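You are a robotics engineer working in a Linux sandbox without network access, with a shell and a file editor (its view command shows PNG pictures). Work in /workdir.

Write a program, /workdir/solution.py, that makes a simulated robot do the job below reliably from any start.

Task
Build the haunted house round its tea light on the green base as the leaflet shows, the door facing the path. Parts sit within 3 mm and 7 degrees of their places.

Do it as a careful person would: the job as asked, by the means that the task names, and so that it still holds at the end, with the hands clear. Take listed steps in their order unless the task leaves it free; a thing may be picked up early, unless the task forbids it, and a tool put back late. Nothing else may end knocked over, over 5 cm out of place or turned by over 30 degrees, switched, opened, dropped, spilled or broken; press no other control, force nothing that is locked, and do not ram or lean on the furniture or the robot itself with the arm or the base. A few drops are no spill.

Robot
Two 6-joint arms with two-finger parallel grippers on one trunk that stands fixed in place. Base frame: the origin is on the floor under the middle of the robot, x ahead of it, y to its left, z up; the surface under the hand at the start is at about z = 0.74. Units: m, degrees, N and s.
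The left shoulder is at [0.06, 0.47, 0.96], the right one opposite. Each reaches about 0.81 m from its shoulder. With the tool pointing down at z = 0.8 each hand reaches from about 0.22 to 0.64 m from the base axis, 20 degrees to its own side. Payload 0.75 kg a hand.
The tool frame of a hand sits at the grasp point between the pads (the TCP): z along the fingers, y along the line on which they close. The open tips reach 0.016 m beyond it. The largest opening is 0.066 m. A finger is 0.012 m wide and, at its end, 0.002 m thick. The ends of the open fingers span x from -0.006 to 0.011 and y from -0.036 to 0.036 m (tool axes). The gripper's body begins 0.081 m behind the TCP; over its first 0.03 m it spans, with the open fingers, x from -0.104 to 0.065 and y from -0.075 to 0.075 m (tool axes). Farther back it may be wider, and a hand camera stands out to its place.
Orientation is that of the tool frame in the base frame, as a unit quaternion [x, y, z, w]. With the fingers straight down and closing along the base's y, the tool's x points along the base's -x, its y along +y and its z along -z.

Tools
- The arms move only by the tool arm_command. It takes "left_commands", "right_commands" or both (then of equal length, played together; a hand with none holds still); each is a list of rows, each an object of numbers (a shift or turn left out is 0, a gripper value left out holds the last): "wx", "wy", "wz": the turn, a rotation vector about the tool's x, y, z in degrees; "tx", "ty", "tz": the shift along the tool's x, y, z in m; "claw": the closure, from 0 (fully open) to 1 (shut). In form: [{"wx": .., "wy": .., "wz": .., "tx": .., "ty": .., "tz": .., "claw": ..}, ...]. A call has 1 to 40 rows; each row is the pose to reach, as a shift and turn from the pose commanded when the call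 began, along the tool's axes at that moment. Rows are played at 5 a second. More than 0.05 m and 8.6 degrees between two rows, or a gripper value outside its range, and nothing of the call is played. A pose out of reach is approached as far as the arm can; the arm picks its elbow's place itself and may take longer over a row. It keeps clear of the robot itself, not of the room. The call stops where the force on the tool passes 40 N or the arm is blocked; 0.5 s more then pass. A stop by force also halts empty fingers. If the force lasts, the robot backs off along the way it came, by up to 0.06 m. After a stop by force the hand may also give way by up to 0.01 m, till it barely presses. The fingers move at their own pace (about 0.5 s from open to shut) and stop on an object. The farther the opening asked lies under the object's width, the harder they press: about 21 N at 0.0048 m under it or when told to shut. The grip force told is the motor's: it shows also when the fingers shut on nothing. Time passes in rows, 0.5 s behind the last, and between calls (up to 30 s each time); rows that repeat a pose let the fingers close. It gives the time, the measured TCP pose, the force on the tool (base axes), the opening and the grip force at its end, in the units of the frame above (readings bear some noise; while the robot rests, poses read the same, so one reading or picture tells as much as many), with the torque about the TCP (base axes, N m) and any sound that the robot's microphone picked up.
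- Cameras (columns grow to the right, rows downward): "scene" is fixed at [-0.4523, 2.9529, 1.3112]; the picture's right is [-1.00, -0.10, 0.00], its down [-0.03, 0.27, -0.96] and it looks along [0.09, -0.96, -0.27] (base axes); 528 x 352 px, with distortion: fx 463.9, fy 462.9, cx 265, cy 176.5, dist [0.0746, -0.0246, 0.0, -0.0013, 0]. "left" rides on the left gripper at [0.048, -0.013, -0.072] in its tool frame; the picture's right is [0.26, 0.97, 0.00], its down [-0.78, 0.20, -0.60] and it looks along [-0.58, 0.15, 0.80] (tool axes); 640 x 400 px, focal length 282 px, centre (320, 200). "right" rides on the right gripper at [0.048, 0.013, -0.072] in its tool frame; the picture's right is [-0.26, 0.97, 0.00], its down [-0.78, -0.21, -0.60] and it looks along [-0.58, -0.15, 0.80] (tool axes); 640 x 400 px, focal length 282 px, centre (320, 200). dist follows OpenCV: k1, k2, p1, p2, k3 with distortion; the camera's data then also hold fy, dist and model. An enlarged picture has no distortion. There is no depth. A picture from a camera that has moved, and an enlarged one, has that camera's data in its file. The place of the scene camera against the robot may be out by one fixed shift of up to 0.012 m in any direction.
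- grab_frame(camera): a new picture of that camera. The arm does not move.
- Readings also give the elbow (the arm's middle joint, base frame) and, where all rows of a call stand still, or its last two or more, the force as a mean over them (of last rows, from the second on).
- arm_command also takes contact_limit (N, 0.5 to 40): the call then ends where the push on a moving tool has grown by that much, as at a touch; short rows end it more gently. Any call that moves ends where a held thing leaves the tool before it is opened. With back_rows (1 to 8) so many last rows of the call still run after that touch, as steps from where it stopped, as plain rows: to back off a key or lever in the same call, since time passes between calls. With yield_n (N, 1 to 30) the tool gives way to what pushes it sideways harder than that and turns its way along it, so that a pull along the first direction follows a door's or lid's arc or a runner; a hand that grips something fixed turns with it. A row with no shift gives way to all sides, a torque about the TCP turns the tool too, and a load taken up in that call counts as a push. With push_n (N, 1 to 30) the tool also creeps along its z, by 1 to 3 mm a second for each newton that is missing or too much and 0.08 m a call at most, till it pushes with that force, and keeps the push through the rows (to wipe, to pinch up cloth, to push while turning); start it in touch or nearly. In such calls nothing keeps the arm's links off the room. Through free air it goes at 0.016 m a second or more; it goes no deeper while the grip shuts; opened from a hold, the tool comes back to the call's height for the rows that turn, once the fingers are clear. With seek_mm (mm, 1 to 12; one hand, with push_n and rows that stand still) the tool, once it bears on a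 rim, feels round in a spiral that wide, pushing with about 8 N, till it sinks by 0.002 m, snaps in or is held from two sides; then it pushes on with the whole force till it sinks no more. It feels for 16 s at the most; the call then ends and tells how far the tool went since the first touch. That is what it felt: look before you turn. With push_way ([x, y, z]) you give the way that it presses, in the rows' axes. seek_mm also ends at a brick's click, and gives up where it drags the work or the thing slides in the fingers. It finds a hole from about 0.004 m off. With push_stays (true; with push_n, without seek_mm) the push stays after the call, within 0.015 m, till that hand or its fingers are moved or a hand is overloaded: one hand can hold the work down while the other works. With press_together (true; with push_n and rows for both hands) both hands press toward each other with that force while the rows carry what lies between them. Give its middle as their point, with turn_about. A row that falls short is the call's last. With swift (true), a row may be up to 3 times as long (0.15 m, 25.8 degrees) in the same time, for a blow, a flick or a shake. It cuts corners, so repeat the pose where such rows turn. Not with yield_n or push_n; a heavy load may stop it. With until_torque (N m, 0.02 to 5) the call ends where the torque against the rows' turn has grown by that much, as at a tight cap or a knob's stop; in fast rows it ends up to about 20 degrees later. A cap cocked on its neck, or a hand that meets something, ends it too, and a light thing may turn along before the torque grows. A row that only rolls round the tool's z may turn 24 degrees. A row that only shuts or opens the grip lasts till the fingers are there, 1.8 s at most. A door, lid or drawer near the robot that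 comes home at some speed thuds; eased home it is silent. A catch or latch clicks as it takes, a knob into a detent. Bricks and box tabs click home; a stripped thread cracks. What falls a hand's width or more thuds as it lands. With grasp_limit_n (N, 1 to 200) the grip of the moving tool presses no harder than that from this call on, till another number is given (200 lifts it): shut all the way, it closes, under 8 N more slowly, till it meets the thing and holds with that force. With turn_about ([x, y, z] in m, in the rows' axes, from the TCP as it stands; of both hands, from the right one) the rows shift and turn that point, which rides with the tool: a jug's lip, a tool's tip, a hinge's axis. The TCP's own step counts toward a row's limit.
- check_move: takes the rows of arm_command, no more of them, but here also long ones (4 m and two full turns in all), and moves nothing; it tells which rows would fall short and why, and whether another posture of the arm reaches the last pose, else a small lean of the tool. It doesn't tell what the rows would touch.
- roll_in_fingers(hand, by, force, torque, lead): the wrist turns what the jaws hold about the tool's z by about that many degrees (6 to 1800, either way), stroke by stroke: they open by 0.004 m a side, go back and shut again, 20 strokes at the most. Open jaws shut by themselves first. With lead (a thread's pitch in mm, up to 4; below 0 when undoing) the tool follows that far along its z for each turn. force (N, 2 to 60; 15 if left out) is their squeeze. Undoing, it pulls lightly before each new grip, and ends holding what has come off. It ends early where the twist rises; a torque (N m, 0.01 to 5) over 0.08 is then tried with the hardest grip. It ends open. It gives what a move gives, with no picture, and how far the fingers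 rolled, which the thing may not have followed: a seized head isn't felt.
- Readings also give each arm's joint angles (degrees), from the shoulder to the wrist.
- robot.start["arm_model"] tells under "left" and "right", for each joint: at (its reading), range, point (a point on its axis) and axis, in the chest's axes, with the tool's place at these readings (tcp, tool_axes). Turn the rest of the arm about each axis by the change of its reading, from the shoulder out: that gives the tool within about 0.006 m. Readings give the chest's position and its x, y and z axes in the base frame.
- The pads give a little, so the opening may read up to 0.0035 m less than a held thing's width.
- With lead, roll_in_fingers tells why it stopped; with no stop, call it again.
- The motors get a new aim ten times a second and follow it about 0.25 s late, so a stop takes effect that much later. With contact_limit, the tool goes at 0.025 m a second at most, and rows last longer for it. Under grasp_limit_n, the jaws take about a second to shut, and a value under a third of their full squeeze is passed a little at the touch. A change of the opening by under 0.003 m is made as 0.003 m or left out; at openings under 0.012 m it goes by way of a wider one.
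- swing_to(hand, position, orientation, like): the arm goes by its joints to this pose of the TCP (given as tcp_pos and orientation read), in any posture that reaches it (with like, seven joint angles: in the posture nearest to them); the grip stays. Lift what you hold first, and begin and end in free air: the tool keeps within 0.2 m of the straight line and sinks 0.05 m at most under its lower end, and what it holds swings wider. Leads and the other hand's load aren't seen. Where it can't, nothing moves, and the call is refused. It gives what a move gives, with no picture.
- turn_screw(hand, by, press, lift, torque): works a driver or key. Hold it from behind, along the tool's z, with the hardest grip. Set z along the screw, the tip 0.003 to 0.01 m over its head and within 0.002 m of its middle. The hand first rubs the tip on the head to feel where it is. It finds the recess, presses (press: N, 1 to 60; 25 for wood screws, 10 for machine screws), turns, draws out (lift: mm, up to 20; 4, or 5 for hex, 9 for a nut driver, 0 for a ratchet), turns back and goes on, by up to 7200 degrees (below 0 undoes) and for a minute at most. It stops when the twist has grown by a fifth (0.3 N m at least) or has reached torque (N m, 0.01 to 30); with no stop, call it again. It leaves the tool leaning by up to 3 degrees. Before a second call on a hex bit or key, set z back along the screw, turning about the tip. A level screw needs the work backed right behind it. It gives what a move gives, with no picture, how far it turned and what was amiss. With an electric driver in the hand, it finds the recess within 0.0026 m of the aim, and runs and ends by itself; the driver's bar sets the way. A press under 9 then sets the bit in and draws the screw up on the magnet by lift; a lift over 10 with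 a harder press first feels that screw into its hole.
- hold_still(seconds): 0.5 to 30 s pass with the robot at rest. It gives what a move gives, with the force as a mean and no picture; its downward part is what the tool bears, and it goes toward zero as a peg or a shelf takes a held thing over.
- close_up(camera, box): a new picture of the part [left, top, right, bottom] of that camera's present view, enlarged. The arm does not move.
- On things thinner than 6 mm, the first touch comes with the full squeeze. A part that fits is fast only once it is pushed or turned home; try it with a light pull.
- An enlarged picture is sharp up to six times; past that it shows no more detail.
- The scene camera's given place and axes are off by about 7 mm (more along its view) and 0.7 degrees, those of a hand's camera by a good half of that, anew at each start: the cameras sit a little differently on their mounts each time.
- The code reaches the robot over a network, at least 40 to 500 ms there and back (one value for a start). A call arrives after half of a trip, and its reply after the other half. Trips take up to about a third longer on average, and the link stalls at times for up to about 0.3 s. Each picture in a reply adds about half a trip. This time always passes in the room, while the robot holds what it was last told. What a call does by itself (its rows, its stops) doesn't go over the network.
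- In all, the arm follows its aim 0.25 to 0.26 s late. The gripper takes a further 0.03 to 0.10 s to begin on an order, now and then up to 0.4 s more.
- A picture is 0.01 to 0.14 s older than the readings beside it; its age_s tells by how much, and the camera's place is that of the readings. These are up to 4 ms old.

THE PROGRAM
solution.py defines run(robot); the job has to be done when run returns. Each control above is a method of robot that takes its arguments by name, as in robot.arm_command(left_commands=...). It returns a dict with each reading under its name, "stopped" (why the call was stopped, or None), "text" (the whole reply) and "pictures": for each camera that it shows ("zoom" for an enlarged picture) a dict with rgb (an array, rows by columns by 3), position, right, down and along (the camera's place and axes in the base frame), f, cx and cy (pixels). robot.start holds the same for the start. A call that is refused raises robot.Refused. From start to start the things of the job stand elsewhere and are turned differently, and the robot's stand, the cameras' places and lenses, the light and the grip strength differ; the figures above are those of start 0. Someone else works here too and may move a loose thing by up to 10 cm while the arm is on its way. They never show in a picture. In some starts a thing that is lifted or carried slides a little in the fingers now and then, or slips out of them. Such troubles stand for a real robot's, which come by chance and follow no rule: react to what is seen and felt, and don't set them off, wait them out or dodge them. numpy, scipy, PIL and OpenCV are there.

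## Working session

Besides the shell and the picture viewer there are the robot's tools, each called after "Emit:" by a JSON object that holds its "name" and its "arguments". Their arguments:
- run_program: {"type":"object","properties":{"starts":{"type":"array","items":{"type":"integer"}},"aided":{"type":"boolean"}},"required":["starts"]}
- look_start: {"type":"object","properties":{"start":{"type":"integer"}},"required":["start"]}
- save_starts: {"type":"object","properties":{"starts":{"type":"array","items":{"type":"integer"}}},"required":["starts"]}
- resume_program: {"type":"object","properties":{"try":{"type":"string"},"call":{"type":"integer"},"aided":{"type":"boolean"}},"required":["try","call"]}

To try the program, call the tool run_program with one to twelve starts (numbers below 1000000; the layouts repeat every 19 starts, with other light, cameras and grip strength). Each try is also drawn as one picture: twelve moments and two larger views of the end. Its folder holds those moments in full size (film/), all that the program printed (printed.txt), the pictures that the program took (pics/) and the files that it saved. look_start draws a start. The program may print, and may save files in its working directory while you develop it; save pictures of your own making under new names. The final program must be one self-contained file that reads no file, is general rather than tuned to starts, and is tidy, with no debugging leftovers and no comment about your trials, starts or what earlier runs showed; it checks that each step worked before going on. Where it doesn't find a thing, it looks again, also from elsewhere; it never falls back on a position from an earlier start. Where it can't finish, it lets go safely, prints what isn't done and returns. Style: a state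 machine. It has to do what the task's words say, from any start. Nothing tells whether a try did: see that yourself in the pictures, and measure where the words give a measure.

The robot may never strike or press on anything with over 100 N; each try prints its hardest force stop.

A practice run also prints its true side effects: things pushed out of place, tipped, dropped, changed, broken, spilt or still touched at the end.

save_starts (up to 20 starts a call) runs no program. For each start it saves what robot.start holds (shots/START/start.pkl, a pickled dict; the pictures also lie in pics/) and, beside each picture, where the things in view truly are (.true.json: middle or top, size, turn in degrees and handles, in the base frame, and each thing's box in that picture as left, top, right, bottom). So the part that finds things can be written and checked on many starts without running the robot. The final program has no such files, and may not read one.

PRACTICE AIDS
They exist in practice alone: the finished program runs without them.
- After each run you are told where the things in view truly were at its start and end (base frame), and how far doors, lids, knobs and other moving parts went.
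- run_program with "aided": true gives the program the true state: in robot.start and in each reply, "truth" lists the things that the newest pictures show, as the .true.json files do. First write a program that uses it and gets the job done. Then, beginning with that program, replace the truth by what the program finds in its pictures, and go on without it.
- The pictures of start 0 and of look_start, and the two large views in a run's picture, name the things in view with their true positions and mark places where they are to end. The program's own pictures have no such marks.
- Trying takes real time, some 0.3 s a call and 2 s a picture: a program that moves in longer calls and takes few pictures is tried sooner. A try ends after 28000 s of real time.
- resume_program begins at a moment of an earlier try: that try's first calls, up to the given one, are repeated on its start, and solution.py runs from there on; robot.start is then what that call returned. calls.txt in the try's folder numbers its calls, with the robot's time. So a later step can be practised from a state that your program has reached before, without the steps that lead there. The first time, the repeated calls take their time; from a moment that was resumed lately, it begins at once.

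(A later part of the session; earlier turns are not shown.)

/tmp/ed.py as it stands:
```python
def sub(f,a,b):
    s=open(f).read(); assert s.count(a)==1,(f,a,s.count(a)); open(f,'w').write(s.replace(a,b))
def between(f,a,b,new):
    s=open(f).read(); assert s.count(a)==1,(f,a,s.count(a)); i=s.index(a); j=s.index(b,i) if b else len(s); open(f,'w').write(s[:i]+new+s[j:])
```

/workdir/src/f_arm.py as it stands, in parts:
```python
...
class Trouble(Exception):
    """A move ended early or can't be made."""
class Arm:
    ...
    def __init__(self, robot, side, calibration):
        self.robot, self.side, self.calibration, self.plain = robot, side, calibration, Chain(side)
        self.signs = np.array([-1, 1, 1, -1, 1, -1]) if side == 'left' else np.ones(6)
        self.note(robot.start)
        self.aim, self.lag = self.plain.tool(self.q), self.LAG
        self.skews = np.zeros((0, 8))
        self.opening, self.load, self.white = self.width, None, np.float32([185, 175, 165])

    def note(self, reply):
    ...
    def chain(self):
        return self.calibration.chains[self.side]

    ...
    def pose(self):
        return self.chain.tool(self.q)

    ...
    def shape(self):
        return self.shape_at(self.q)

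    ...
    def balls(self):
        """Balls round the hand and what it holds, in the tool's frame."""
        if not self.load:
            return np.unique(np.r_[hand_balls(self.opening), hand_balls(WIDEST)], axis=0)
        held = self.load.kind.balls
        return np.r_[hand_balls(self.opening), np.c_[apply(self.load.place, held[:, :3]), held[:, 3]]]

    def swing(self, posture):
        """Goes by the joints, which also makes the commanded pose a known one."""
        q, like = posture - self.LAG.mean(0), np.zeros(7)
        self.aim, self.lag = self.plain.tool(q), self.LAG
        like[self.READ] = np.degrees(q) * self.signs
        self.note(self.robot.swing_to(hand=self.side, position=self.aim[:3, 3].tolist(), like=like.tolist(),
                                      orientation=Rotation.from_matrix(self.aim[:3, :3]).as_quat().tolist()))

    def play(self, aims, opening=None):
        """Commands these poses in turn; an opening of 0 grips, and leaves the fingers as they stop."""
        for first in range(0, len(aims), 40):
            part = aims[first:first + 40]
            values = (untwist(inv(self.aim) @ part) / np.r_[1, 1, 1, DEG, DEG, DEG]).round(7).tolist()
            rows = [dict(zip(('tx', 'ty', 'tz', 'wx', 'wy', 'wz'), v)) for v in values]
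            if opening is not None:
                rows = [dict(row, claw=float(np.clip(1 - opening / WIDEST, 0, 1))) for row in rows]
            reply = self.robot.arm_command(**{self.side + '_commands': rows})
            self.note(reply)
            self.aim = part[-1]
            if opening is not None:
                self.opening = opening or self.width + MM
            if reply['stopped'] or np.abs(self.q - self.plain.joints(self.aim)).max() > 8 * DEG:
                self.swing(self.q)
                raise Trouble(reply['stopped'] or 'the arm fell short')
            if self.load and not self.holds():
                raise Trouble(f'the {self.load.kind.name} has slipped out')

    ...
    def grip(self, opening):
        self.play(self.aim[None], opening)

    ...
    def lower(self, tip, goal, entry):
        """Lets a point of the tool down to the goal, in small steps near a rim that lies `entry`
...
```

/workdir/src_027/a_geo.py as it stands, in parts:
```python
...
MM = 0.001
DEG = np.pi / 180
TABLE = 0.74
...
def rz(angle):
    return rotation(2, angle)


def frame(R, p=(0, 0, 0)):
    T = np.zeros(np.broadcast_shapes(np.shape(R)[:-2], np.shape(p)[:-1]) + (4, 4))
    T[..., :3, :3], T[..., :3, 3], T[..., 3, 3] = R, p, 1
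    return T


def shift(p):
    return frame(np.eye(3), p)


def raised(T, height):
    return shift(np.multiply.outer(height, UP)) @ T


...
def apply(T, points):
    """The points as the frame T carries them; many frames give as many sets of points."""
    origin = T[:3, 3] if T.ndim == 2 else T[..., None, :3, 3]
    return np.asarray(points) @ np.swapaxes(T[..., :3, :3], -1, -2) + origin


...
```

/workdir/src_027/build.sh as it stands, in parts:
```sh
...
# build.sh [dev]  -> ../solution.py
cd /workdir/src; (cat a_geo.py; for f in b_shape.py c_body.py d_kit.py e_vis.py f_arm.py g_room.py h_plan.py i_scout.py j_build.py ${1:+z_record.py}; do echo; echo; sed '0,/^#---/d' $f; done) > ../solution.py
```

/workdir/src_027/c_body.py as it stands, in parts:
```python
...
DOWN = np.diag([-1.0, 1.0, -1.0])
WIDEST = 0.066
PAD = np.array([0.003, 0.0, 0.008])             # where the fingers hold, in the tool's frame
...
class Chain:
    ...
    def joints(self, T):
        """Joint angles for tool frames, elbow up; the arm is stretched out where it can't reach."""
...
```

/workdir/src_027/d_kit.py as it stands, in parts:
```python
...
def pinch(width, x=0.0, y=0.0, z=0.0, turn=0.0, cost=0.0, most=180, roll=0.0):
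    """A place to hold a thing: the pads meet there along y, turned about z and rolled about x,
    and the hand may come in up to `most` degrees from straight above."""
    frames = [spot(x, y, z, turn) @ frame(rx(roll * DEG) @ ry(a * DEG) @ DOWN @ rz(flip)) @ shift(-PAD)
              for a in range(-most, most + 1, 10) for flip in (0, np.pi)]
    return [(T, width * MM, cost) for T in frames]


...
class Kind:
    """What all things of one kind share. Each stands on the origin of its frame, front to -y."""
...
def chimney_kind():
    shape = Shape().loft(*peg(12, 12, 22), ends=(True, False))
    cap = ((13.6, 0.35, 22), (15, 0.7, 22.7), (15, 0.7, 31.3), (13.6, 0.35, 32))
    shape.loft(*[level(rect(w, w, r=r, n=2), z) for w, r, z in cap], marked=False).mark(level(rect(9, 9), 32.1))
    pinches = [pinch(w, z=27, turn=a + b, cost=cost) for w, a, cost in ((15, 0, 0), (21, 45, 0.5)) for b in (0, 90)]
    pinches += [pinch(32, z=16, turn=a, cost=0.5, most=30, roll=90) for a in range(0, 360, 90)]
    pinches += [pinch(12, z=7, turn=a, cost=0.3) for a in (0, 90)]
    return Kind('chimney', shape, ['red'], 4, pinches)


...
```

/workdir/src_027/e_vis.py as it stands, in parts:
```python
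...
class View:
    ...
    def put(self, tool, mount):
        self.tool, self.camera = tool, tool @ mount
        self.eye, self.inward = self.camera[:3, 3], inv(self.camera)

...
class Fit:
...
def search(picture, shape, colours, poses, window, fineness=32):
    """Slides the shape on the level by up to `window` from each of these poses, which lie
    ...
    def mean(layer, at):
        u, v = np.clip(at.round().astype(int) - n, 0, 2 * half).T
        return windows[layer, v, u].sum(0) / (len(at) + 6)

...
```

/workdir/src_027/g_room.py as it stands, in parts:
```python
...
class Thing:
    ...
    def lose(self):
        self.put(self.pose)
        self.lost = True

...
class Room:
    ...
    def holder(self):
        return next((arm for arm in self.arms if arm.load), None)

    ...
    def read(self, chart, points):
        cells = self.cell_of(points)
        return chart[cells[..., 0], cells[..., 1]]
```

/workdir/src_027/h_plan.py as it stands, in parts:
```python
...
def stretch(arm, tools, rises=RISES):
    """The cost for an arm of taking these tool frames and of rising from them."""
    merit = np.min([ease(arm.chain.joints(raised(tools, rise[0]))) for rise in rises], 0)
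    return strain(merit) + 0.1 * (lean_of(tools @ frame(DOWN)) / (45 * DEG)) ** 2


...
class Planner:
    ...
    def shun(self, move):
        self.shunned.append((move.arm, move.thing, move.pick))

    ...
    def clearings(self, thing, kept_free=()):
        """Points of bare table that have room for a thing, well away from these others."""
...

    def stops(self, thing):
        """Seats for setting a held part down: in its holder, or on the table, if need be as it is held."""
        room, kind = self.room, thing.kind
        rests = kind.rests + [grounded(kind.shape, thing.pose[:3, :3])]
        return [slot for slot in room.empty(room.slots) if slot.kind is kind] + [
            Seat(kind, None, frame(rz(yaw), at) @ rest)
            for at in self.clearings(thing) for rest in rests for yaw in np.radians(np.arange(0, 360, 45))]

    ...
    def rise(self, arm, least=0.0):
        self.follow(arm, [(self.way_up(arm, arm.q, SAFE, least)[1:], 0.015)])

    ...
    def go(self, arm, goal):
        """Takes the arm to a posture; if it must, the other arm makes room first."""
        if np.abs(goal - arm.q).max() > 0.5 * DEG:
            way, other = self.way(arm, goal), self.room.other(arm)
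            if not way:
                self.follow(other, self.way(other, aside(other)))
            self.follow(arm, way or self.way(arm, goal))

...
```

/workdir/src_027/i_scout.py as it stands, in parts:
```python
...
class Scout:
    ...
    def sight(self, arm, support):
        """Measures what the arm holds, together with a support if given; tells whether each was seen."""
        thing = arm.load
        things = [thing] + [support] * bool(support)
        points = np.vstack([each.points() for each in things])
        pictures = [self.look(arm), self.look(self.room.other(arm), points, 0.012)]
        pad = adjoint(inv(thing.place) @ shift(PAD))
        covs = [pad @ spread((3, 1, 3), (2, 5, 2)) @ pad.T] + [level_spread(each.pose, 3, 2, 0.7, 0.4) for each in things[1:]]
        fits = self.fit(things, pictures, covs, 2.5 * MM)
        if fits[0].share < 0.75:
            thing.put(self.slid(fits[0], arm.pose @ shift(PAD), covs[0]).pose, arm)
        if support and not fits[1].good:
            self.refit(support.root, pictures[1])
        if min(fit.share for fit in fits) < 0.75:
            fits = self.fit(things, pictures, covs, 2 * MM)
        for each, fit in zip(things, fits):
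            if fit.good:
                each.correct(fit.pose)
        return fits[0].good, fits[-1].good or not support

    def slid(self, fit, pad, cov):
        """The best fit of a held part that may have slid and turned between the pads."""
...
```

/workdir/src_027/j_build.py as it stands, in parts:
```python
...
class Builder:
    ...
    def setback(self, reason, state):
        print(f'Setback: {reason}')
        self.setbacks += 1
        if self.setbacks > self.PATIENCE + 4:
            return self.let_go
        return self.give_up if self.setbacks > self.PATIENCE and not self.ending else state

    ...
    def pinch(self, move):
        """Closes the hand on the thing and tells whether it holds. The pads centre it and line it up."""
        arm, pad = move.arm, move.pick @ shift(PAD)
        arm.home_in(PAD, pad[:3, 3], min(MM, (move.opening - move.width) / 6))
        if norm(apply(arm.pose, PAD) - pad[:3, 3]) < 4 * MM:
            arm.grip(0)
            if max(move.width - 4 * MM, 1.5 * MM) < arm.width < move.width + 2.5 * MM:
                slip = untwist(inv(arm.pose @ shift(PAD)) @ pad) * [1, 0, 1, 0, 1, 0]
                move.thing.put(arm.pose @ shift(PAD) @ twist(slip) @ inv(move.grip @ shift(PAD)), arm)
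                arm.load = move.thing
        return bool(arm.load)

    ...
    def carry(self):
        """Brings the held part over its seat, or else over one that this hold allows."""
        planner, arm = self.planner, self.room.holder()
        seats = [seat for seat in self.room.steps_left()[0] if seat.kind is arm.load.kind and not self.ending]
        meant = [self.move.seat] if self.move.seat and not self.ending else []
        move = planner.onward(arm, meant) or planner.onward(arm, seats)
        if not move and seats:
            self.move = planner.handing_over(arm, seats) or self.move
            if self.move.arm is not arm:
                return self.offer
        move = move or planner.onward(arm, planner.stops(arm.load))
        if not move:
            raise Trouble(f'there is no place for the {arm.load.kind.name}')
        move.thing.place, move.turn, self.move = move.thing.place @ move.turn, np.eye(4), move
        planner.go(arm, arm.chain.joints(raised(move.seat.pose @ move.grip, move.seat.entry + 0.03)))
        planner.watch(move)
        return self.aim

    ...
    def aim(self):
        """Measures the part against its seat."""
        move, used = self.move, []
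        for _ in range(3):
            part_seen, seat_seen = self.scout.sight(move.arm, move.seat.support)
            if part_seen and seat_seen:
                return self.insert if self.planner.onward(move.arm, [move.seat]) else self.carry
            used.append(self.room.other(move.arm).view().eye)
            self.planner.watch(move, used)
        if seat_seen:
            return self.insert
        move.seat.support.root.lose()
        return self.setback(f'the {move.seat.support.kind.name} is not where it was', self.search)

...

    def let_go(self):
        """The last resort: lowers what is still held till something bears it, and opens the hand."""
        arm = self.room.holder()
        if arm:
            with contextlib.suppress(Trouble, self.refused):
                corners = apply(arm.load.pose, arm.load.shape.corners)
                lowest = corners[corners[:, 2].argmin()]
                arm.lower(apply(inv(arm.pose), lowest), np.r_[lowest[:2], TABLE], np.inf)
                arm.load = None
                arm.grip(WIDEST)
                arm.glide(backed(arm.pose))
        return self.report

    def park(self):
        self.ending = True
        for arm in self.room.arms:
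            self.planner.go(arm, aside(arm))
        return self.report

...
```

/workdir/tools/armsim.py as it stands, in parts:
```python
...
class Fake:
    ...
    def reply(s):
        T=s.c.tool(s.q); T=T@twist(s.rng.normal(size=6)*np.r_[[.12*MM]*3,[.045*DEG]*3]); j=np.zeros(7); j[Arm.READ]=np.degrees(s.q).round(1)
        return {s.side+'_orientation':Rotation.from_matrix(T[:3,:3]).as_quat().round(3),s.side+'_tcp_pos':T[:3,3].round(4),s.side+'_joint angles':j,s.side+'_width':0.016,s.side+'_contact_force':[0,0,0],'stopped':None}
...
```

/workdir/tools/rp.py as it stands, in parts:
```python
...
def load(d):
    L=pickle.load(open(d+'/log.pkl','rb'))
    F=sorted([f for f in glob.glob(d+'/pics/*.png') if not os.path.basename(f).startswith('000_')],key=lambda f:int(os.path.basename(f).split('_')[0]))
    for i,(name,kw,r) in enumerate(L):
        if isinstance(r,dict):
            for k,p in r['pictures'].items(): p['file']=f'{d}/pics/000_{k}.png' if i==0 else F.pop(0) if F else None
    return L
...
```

```bash
cd /workdir; ls runs/027_start110 runs/027_start110/film | head -40
```

```text
runs/027_start110:
calls.txt
film
film.png
log.pkl
pics
printed.txt
solution.py
trace.txt
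truth.pkl

runs/027_start110/film:
00_0s.png
01_42s.png
02_66s.png
03_109s.png
04_176s.png
05_250s.png
06_312s.png
07_444s.png
08_547s.png
09_755s.png
10_884s.png
11_982s.png
```

View /workdir/runs/027_start110/film.png

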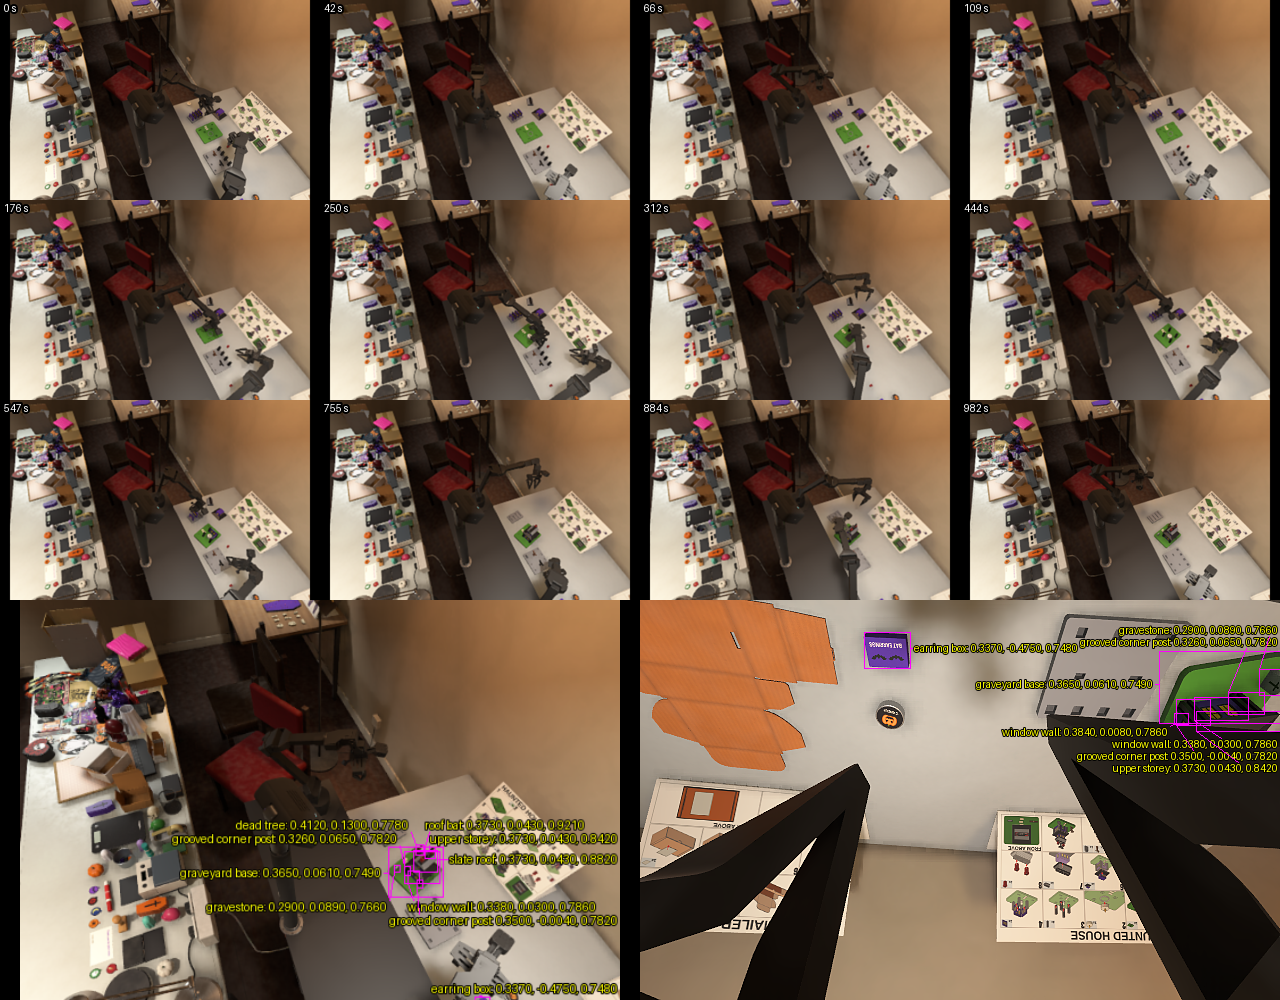

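```bash
cd /workdir/src; export OMP_NUM_THREADS=1; python - <<'E'
exec(open('/tmp/ed.py').read())
sub('d_kit.py',"""    pinches = [pinch(w, z=27, turn=a + b, cost=cost) for w, a, cost in ((15, 0, 0), (21, 45, 0.5)) for b in (0, 90)]
""","""    pinches = [pinch(15, z=27, turn=a) for a in (0, 90)] + [pinch(12, z=7, turn=a, cost=0.3) for a in (0, 90)]
""")
sub('d_kit.py',"""    pinches += [pinch(12, z=7, turn=a, cost=0.3) for a in (0, 90)]
    return Kind('chimney'""","""    return Kind('chimney'""")
sub('i_scout.py',"""            thing.put(self.slid(fits[0], arm.pose @ shift(PAD), covs[0]).pose, arm)
""","""            slid = self.slid(fits[0], arm.pose @ shift(PAD), covs[0])
            thing.put(slid.pose if slid.good else thing.pose, arm)
""")
sub('f_arm.py',"""            if reply['stopped'] or np.abs(self.q - self.plain.joints(self.aim)).max() > 8 * DEG:
                self.swing(self.q)
                raise Trouble(reply['stopped'] or 'the arm fell short')
""","""            failed = reply['stopped'] or np.abs(self.q - self.plain.joints(self.aim)).max() > 8 * DEG
            if failed or 'out of reach' in reply['text']:
                self.swing(self.q)
            if failed:
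                raise Trouble(reply['stopped'] or 'the arm fell short')
""")
sub('f_arm.py',"""        self.opening, self.load, self.white = self.width, None, np.float32([185, 175, 165])
""","""        self.opening, self.white = self.width, np.float32([185, 175, 165])
        self.load, self.doubt = None, 0.0       # what it holds, and how far that may be from where it seems
""")
sub('f_arm.py',"held[:, :3]), held[:, 3]]]","held[:, :3]), held[:, 3] + self.doubt]]")
sub('j_build.py',"                arm.load = move.thing\n","                arm.load, arm.doubt = move.thing, 0.0\n")
sub('j_build.py',"""        if self.setbacks > self.PATIENCE + 4:
            return self.let_go
""","""        if self.setbacks > self.PATIENCE + 3:
            return self.let_go if self.room.holder() and self.setbacks <= self.PATIENCE + 6 else self.report
""")
sub('j_build.py',"""            raise Trouble(f'there is no place for the {arm.load.kind.name}')
""","""            return self.setback(f'there is no place for the {arm.load.kind.name}', self.let_go)
""")
sub('j_build.py',"""        if seat_seen:
            return self.insert
        move.seat""","""        if seat_seen:
            self.planner.shun(move)
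            return self.setback(f'the {move.thing.kind.name} is not seen in the hand', self.let_go)
        move.seat""")
between('j_build.py',"    def let_go(self):","    def park(self):",'''    def let_go(self):
        """Sets a part that can't be placed by sight down by feel, on open table if there is a way to it."""
        arm = self.room.holder()
        thing, arm.doubt = arm.load, arm.load.shape.radius
        with contextlib.suppress(Trouble):
            self.planner.go(arm, self.planner.over_clearing(arm))
        pad = apply(arm.pose, PAD)
        arm.lower(PAD, np.r_[pad[:2], TABLE + 9 * MM], pad[2] - TABLE - 0.025)
        thing.lose()
        arm.load = None
        arm.grip(WIDEST)
        self.planner.rise(arm, 0.02)
        return self.park if self.ending else self.search

''')
sub('h_plan.py',"    def stops(self, thing):",'''    def over_clearing(self, arm):
        """A posture in which the hand points down over open table, with room for its load however that hangs."""
        spots = raised(shift(np.array(self.clearings(arm.load) or [arm.pose[:3, 3]])), 2 * arm.load.shape.radius + 0.03)
        tools = spots[:, None] @ frame(rz(np.radians(np.arange(0, 360, 30))) @ DOWN)
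        postures = arm.chain.joints(tools)
        costs = stretch(arm, tools, [[0], [-2 * arm.load.shape.radius]]) + 0.1 * np.abs(postures - arm.q).max(-1)
        if costs.min() == np.inf:
            raise Trouble('no open table is in reach')
        return postures[np.unravel_index(costs.argmin(), costs.shape)]

    def stops(self, thing):''')
E
grep -n "def raised" -A4 a_geo.py; for n in 100 103; do grep -n "gravestone" ../runs/027_start$n/trace.txt | cut -c1-200 | head -20; done
```

```text
62:def raised(T, height):
63-    return shift(np.multiply.outer(height, UP)) @ T
64-
65-
66-def inv(T):
392: 624 == approach t=1011 cpu=135 gravestone right cost 0.60 tilt 20 w 8+11 at [375.8 -219.5 744.4] -76 to [442.2 -97.3 744.0]
400: 641    fit gravestone: s0.87 n79 d[-1.2 -0.2 -1.3][-0.0 1.9 0.1]
404: 658 SETBACK the gravestone did not go in
407: 662    fit gravestone: s0.82 n80 d[-1.0 -0.4 1.3][-0.5 -2.0 -3.6]
411: 674 SETBACK the gravestone did not go in
414: 679    fit gravestone: s0.73 n78 d[-1.6 -0.6 -2.8][-0.3 -0.4 -4.0]
417: 679    fit gravestone: s0.85 n64 d[-2.1 -0.2 -1.6][0.2 2.4 -0.7]
420: 679 == offer t=1081 cpu=138 gravestone left cost 4.26 tilt 162 w 8+11 at [452.3 -101.7 783.3] -10 to hand
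422: 687    fit gravestone: s0.29 n123 d[1.3 1.1 -1.2][2.0 -1.2 -3.1]
424: 687    fit gravestone: s0.93 n147 d[-0.0 0.1 0.3][0.0 0.1 0.2]
425: 687 SETBACK the gravestone has turned in the hand
428: 692    fit gravestone: s0.81 n102 d[-1.4 -0.1 1.4][-0.4 2.1 0.3]
436: 711    fit gravestone: s0.53 n91 d[0.3 0.1 -0.1][-0.4 0.5 -0.7]
440: 714    fit gravestone: s0.70 n162 d[-0.3 0.4 0.2][-0.1 0.8 -0.2]
482: 749    fit gravestone: s0.93 n95 d[0.4 -0.3 0.6][-0.9 0.1 -0.0]
335: 533 == approach t=999 cpu=101 gravestone right cost 0.95 tilt 20 w 8+11 at [338.9 -68.4 744.8] -81 to [280.8 100.8 743.2]
343: 548    fit gravestone: s0.87 n117 d[-1.8 0.2 -2.4][0.1 1.5 0.8]
345: 548    fit gravestone: s0.87 n115 d[-1.9 0.2 -2.3][0.2 1.7 0.9]
349: 565 SETBACK the gravestone did not go in
352: 569    fit gravestone: s0.85 n115 d[-0.2 0.1 -0.4][0.5 2.0 0.1]
354: 569    fit gravestone: s0.88 n118 d[0.5 0.0 0.7][0.4 1.7 -0.4]
356: 572    fit gravestone: s0.86 n123 d[1.2 0.6 -1.7][-0.5 -2.8 -0.2]
360: 572    fit gravestone: s0.86 n123 d[1.9 0.5 -0.3][-0.3 -2.6 -0.3]
364: 584 SETBACK the gravestone did not go in
367: 588    fit gravestone: s0.84 n125 d[4.0 -0.5 3.4][0.3 -7.8 -0.3]
375: 610    fit gravestone: s0.95 n80 d[1.2 1.1 -0.7][-0.0 0.1 0.2]
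424: 647    fit gravestone: s0.75 n102 d[0.2 0.4 0.6][0.4 -0.1 0.5]
```

```bash
cd /workdir/runs; sed -n 392,440p 027_start100/trace.txt | cut -c1-700; echo; sed -n 335,378p 027_start103/trace.txt | cut -c1-700
```

```text
 624 == approach t=1011 cpu=135 gravestone right cost 0.60 tilt 20 w 8+11 at [375.8 -219.5 744.4] -76 to [442.2 -97.3 744.0]
 627    fit post holder: s0.84 n174 d[-0.5 0.5 0.1][0.4 -0.1 -0.3]
 627    refit post holder True [445.6 -258.7 740.0] -76.8 lean 0.5
 627 == grasp t=1020 cpu=136
 630    homed [0.90 1.56 2.34] in 0
 635    homed [0.40 -0.06 -0.73] in 5
 636 == carry t=1031 cpu=136 width 7.0
 639 == aim t=1040 cpu=136 width 6.9
 641    fit gravestone: s0.87 n79 d[-1.2 -0.2 -1.3][-0.0 1.9 0.1]
 641    fit base: s0.96 n480 d[-1.8 -0.8 -0.4][-0.1 -0.0 0.1]
 641 == insert t=1040 cpu=137
 657    lower e10 left 7.7 n15 [-0.2 -0.6 5.2]1.6 [0.7 0.4 3.6]0.9 [1.7 1.1 2.4]1.9 [0.9 0.4 1.8]-0.2 [0.6 0.3 1.6]-0.7 [0.7 0.2 1.6]0.8 [0.6 0.2 1.5]1.3 [1.7 0.9 0.3]0.9 [0.4 0.0 0.3]0.0 [0.2 -0.1 0.2]0.2 [0.2 -0.1 0.1]1.9 [1.9 1.2 -1.6]2.4 [1.7 1.1 -1.8]-0.8 [1.8 0.9 -2.1]2.7 [2.1 1.1 -2.3]12.4
 658 SETBACK the gravestone did not go in
 658 == carry t=1058 cpu=137 width 6.9
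 660 == aim t=1062 cpu=137 width 6.9
 662    fit gravestone: s0.82 n80 d[-1.0 -0.4 1.3][-0.5 -2.0 -3.6]
 662    fit base: s0.95 n439 d[0.1 0.4 -0.1][-0.2 -0.0 0.0]
 662 == insert t=1062 cpu=137
 673    lower e10 left 9.2 n10 [-0.1 -0.5 4.4]-0.3 [0.8 0.5 3.5]1.0 [0.3 0.3 2.7]0.8 [-0.3 0.0 1.4]1.3 [-0.3 -0.1 1.2]0.8 [0.1 0.2 1.0]0.9 [-0.0 0.1 -0.6]3.2 [0.0 0.1 -0.6]3.3 [1.3 1.6 -0.7]3.3 [1.6 1.8 -0.8]7.7
 674 SETBACK the gravestone did not go in
 674 == carry t=1076 cpu=137 width 6.9
 677 == aim t=1081 cpu=137 width 6.9
 679    fit gravestone: s0.73 n78 d[-1.6 -0.6 -2.8][-0.3 -0.4 -4.0]
 679    fit base: s0.95 n446 d[0.0 -0.0 -0.0][-0.2 0.0 -0.0]
 679    slid s0.85 n63 d[1.3 -2.2 1.0][-2.9 -0.7 -2.9]
 679    fit gravestone: s0.85 n64 d[-2.1 -0.2 -1.6][0.2 2.4 -0.7]
 679    fit base: s0.95 n457 d[0.0 -0.0 -0.0][-0.2 0.0 -0.0]
 679 == carry t=1081 cpu=138 width 6.9
 679 == offer t=1081 cpu=138 gravestone left cost 4.26 tilt 162 w 8+11 at [452.3 -101.7 783.3] -10 to hand
 679    no way right [38 60 39 17 96 41] [30 33 121 108 88 145]
 687    fit gravestone: s0.29 n123 d[1.3 1.1 -1.2][2.0 -1.2 -3.1]
 687    slid s0.90 n148 d[-1.0 2.8 0.8][3.6 -1.3 7.0]
 687    fit gravestone: s0.93 n147 d[-0.0 0.1 0.3][0.0 0.1 0.2]
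 687 SETBACK the gravestone has turned in the hand
 687 == carry t=1109 cpu=139 width 19.3
 690 == aim t=1123 cpu=140 width 6.9
 692    fit gravestone: s0.81 n102 d[-1.4 -0.1 1.4][-0.4 2.1 0.3]
 692    fit base: s0.98 n244 d[-0.0 -0.4 -0.1][-0.1 -0.0 -0.0]
 692 == insert t=1123 cpu=140
 706    lower e10 left 0.3 n13 [0.2 -1.0 6.2]1.1 [-0.9 -1.5 2.6]0.9 [0.4 0.6 0.8]-0.2 [0.8 0.9 0.7]1.4 [0.7 0.9 0.6]0.6 [0.4 0.6 0.6]-0.2 [0.8 1.2 -0.7]3.2 [0.7 1.1 -0.9]-0.4 [0.4 0.5 -2.2]1.2 [-0.5 0.2 -7.1]0.7 [0.4 0.7 -8.7]1.9 [0.2 0.7 -9.1]1.9 [0.4 0.7 -9.7]3.0
 706 == release t=1137 cpu=140
 709 == check t=1143 cpu=140
 711    fit base: s0.64 n246 d[0.1 0.4 0.0][-0.1 0.2 0.1]
 711    fit base: s0.64 n243 d[0.1 -0.0 -0.1][-0.1 0.0 -0.0]
 711    fit gravestone: s0.53 n91 d[0.3 0.1 -0.1][-0.4 0.5 -0.7]
 711    gauge 01
 714    fit base: s0.82 n625 d[0.1 0.0 -0.1][0.1 0.1 -0.1]
 714    fit base: s0.82 n628 d[0.0 -0.0 -0.1][0.1 0.1 0.0]
 714    fit gravestone: s0.70 n162 d[-0.3 0.4 0.2][-0.1 0.8 -0.2]

 533 == approach t=999 cpu=101 gravestone right cost 0.95 tilt 20 w 8+11 at [338.9 -68.4 744.8] -81 to [280.8 100.8 743.2]
 536    fit post holder: s0.87 n407 d[0.4 -0.3 0.7][0.1 -0.1 -0.1]
 536    refit post holder True [404.3 -114.7 740.8] -81.5 lean 0.2
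 536 == grasp t=1006 cpu=101
 539    homed [0.74 -0.65 2.19] in 0
 542    homed [-0.02 -0.87 -0.93] in 3
 543 == carry t=1017 cpu=102 width 6.9
 546 == aim t=1027 cpu=102 width 6.9
 548    fit gravestone: s0.87 n117 d[-1.8 0.2 -2.4][0.1 1.5 0.8]
 548    fit base: s0.74 n529 d[-0.8 2.6 1.0][0.0 0.1 -0.2]
 548    fit gravestone: s0.87 n115 d[-1.9 0.2 -2.3][0.2 1.7 0.9]
 548    fit base: s0.74 n529 d[-0.8 2.6 1.0][0.0 0.1 -0.2]
 548 == insert t=1027 cpu=102
 564    lower e10 left 7.6 n15 [-0.2 -2.3 7.9]0.4 [0.5 0.1 3.9]-0.2 [0.5 0.4 2.4]1.1 [0.4 0.2 2.1]-0.3 [0.5 1.0 1.1]0.6 [0.4 0.9 0.9]0.4 [0.1 -1.2 0.4]0.4 [0.2 -1.0 0.3]0.8 [0.3 -0.0 0.3]0.2 [0.7 1.6 -0.9]2.2 [0.5 0.5 -1.5]0.9 [0.4 -0.1 -1.7]0.2 [0.1 -0.2 -2.1]2.3 [0.9 1.1 -2.1]4.7 [3.0 5.7 -2.4]15.1
 565 SETBACK the gravestone did not go in
 565 == carry t=1050 cpu=102 width 6.9
 567 == aim t=1054 cpu=102 width 6.9
 569    fit gravestone: s0.85 n115 d[-0.2 0.1 -0.4][0.5 2.0 0.1]
 569    fit base: s0.75 n549 d[0.3 -0.2 0.4][0.1 0.0 0.2]
 569    fit gravestone: s0.88 n118 d[0.5 0.0 0.7][0.4 1.7 -0.4]
 569    fit base: s0.57 n566 d[0.5 -0.2 0.3][-0.3 -0.5 0.1]
 572    fit gravestone: s0.86 n123 d[1.2 0.6 -1.7][-0.5 -2.8 -0.2]
 572    fit base: s0.51 n954 d[-0.1 0.7 -0.6][0.7 -0.8 -0.7]
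 572    fit base: s0.52 n695 d[1.0 0.9 -0.1][0.8 -1.1 -0.9]
 572    refit base True [360.1 100.6 739.9] -139.0 lean 0.2
 572    fit gravestone: s0.86 n123 d[1.9 0.5 -0.3][-0.3 -2.6 -0.3]
 572    fit base: s0.94 n989 d[0.3 0.2 0.7][0.1 -0.1 -0.1]
 572 == insert t=1059 cpu=105
 583    lower e10 left 7.3 n10 [0.3 -0.3 7.8]1.4 [-0.2 -2.0 2.4]1.3 [0.7 0.4 2.2]1.0 [0.3 1.3 1.9]-0.2 [0.1 0.3 1.8]0.9 [0.1 0.6 1.8]0.6 [-0.3 -0.5 -1.8]1.5 [0.0 0.2 -2.6]1.7 [-0.3 0.9 -2.7]7.8 [2.8 5.3 -2.7]17.9
 584 SETBACK the gravestone did not go in
 584 == carry t=1080 cpu=105 width 7.3
 586 == aim t=1084 cpu=105 width 6.9
 588    fit gravestone: s0.84 n125 d[4.0 -0.5 3.4][0.3 -7.8 -0.3]
 588    fit base: s0.92 n995 d[-0.7 -0.4 0.7][0.0 0.0 -0.3]
 588 == insert t=1084 cpu=105
 605    lower e10 left -0.3 n16 [-0.1 -1.7 6.7]1.4 [0.6 1.1 3.5]0.6 [0.5 0.4 3.3]-0.4 [0.2 -0.4 2.9]-1.1 [0.1 -1.1 2.0]0.2 [0.4 -0.3 2.0]-0.2 [0.6 -0.0 1.9]-0.2 [0.5 -0.2 1.8]0.9 [0.2 -0.5 -0.9]3.0 [-0.1 0.3 -1.0]5.8 [0.0 1.4 -1.4]6.4 [-0.3 1.5 -1.4]2.2 [-0.3 0.6 -1.8]0.0 [-0.7 0.1 -2.4]-0.6 [-0.5 0.2 -6.0]1.5 [-0.1 0.5 -10.3]6.6
 605 == release t=1105 cpu=105
 608 == check t=1112 cpu=105
 610    fit base: s0.92 n875 d[-0.2 -0.1 0.6][-0.0 -0.3 -0.2]
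 610    fit base: s0.92 n874 d[0.0 -0.0 0.6][-0.0 -0.3 0.0]
 610    fit gravestone: s0.95 n80 d[1.2 1.1 -0.7][-0.0 0.1 0.2]
 610    gauge 11
 610 == choose t=1112 cpu=106
 610 == approach t=1112 cpu=106 tree left cost 0.30 tilt 20 w 8+11 at [397.0 -71.1 744.7] -82 to [378.1 182.2 744.3]
```

```bash
cd /workdir/runs; python - <<'E'
import glob,re,collections,numpy as np
np.set_printoptions(precision=2,suppress=True,linewidth=200)
D=collections.defaultdict(list)
for f in sorted(glob.glob('02[567]_*/trace.txt')):
    if '104' in f: continue
    L=open(f).read().split('\n'); first=False; kind=None
    for i,l in enumerate(L):
        m=re.search(r'== approach .*cpu=\d+ (.*) (left|right) cost .* tilt (\d+) w (\d+)',l)
        if m: kind=(m[1],int(m[4])); first=True; side=m[2]
        if '== aim' in l and first:
            first=False
            m=re.search(r'fit (.*): s([\d.]+) n(\d+) d\[(.*)\]\[(.*)\]',L[i+1])
            if m and float(m[2])>0.75:
                j=next((k for k in range(i,min(i+14,len(L))) if 'lower e' in L[k]),None)
                left=float(re.search(r'left ([-\d.]+)',L[j])[1]) if j else np.nan
                D[kind].append([*map(float,m[4].split()),*map(float,m[5].split()),left])
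for k,v in sorted(D.items()):
    v=np.array(v); print(k,len(v),'mean',v[:,:6].mean(0),'sd',v[:,:6].std(0),'miss',(v[:,6]>3).sum())
for k in (('gravestone',8),('bat',8),('tree',8)):
    print(k); print(np.array(D[k]))
E
```

```text
('bat', 8) 15 mean [ 0.14 -0.22 -0.48 -0.17  0.04  0.07] sd [0.55 0.57 0.69 0.42 0.35 0.24] miss 0
('bat', 9) 3 mean [-0.23 -0.87 -0.2  -0.87  0.17  0.  ] sd [0.19 0.52 0.22 0.45 0.05 0.22] miss 1
('chimney', 15) 47 mean [ 0.   -0.23  0.44  0.01 -0.1  -0.05] sd [0.63 0.64 0.72 0.57 0.52 0.72] miss 2
('door wall', 5) 19 mean [ 0.12 -0.03  0.02  0.08 -0.09 -0.15] sd [0.51 0.47 1.54 0.19 0.47 0.45] miss 1
('door wall', 20) 3 mean [ 0.43  0.03 -0.03  0.1  -0.03  0.03] sd [0.37 0.37 0.82 0.28 0.05 0.19] miss 0
('gravestone', 8) 16 mean [-0.13 -0.07 -0.57 -0.08  0.29 -0.07] sd [0.86 0.37 1.18 0.45 0.9  0.47] miss 3
('gravestone', 26) 3 mean [ 0.33 -0.17 -0.03 -0.3   0.    0.07] sd [0.71 0.5  0.88 0.54 0.29 0.34] miss 2
('post', 16) 120 mean [-0.05  0.03  0.13 -0.03  0.02 -0.09] sd [0.66 0.61 0.71 0.55 0.41 0.43] miss 23
('roof', 20) 23 mean [ 0.02 -0.08 -0.02  0.08 -0.01 -0.07] sd [0.63 0.3  0.71 0.44 0.52 0.18] miss 0
('tea light', 37) 34 mean [ 0.27 -0.05  0.48 -0.06  0.09  0.04] sd [0.61 0.45 0.62 0.58 0.46 0.31] miss 0
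('tree', 8) 10 mean [ 0.96 -0.35 -0.72  0.03 -0.59 -0.04] sd [0.72 0.49 0.63 0.67 0.52 0.59] miss 1
('tree', 12) 17 mean [-0.19 -0.98  0.36 -0.81  0.11  0.01] sd [0.32 0.86 0.76 0.49 0.36 0.74] miss 1
('tree', 18) 1 mean [-2.4  1.3  0.7  1.2  0.3 -0.3] sd [0. 0. 0. 0. 0. 0.] miss 1
('upper storey', 44) 18 mean [ 0.21 -0.12 -0.03 -0.06  0.01  0.09] sd [0.37 0.4  0.36 0.4  0.14 0.19] miss 0
('upper storey', 58) 2 mean [ 0.    0.   -0.3   0.05  0.05  0.3 ] sd [0.   0.2  0.   0.05 0.05 0.  ] miss 0
('window wall', 5) 70 mean [-0.01 -0.05  0.14 -0.02  0.03 -0.07] sd [0.49 0.35 0.75 0.16 0.33 0.36] miss 1
('window wall', 63) 3 mean [-1.1   0.73  1.4   0.37  0.1  -0.27] sd [0.8  0.42 0.33 0.31 0.28 0.33] miss 0
('window wall', 64) 1 mean [ 0.1  0.3 -1.3 -0.4 -0.5  0.7] sd [0. 0. 0. 0. 0. 0.] miss 0
('gravestone', 8)
[[ 0.2 -0.2  0.5 -0.6 -1.6 -0.1 -0.1]
 [-0.3 -0.7 -0.2 -0.6 -0.9  0.1 -0.1]
 [ 1.3 -0.1 -1.  -0.3 -0.3 -0.1  0.8]
 [ 0.2  0.2  0.6  0.1  0.5 -0.5 12. ]
 [-1.5  0.8  0.7  0.8  1.1 -0.1  0.3]
 [-0.1  0.1 -0.4  0.3 -0.2 -0.5 -0.1]
 [-0.5 -0.5  0.2 -0.5  0.6 -0.5 -0.1]
 [-0.6 -0.2 -2.8 -0.   1.1 -0.5  0.1]
 [-1.2 -0.2 -1.3 -0.   1.9  0.1  7.7]
 [ 0.8  0.  -2.3 -0.   0.1  0.4  0.4]
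 [-1.8  0.2 -2.4  0.1  1.5  0.8  7.6]
 [ 0.5 -0.4 -0.4 -0.7 -0.5  0.5 -0.1]
 [-0.7 -0.2 -0.4 -0.6 -0.6  0.1  0.3]
 [ 0.1  0.6  0.3  0.8  0.4  0.2 -0.5]
 [ 0.4 -0.2 -1.5  0.1  0.8 -1.2  0.7]
 [ 1.1 -0.3  1.3 -0.2  0.8  0.2  0.3]]
('bat', 8)
[[-0.8 -0.1 -1.8  0.2  0.1 -0.2  0.1]
 [ 0.  -0.3 -0.9 -0.2 -0.3  0.3 -0.3]
 [ 1.1  0.3 -0.5  0.4  0.6 -0.4  0.3]
 [ 0.3  0.6 -1.3  0.4 -0.3 -0.1 -0.8]
 [ 0.2  0.2 -0.8  0.2 -0.1  0.1 -0.6]
 [ 0.5 -0.3  0.9 -0.6 -0.3  0.5  0.8]
 [ 0.  -0.7 -1.5 -0.5 -0.  -0.1  0.7]
 [ 0.3 -1.1 -0.1 -0.8  0.3 -0.   0.1]
 [-0.3  0.3  0.1  0.1  0.9 -0.   0.3]
 [ 1.  -0.4 -0.6 -0.2 -0.3 -0.1 -0.1]
 [-0.3 -0.  -0.1 -0.   0.1  0.5  0.1]
 [ 0.5 -0.6 -0.5 -0.6 -0.1  0.1  0.6]
 [-0.9 -1.3  0.2 -0.7  0.4  0.1  0.4]
 [ 0.  -0.6 -0.4 -0.6 -0.2  0.3  0.8]
 [ 0.5  0.7  0.1  0.4 -0.2  0.   0.3]]
('tree', 8)
[[ 0.4 -0.6 -1.4  0.2 -0.2 -0.4  8.3]
 [ 0.9  0.9 -1.8  1.3  0.2 -0.1  0. ]
 [ 0.9 -0.5 -0.4  0.1 -0.6 -1.  -0.6]
 [ 1.1 -0.6 -0.5 -0.8 -0.7 -0.1  0.8]
 [ 0.6 -0.5 -0.4 -0.8 -0.8  0.1  0.3]
 [-0.   0.   0.2  0.4 -0.7  0.8  0.3]
 [ 1.9 -0.1  0.1  0.2  0.2 -0.4 -0. ]
 [ 0.1 -0.7 -0.8  0.8 -1.1  0.1  0.1]
 [ 1.3 -0.5 -0.7 -0.6 -0.6 -0.5  0.5]
 [ 2.4 -0.9 -1.5 -0.5 -1.6  1.1  0.5]]
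```

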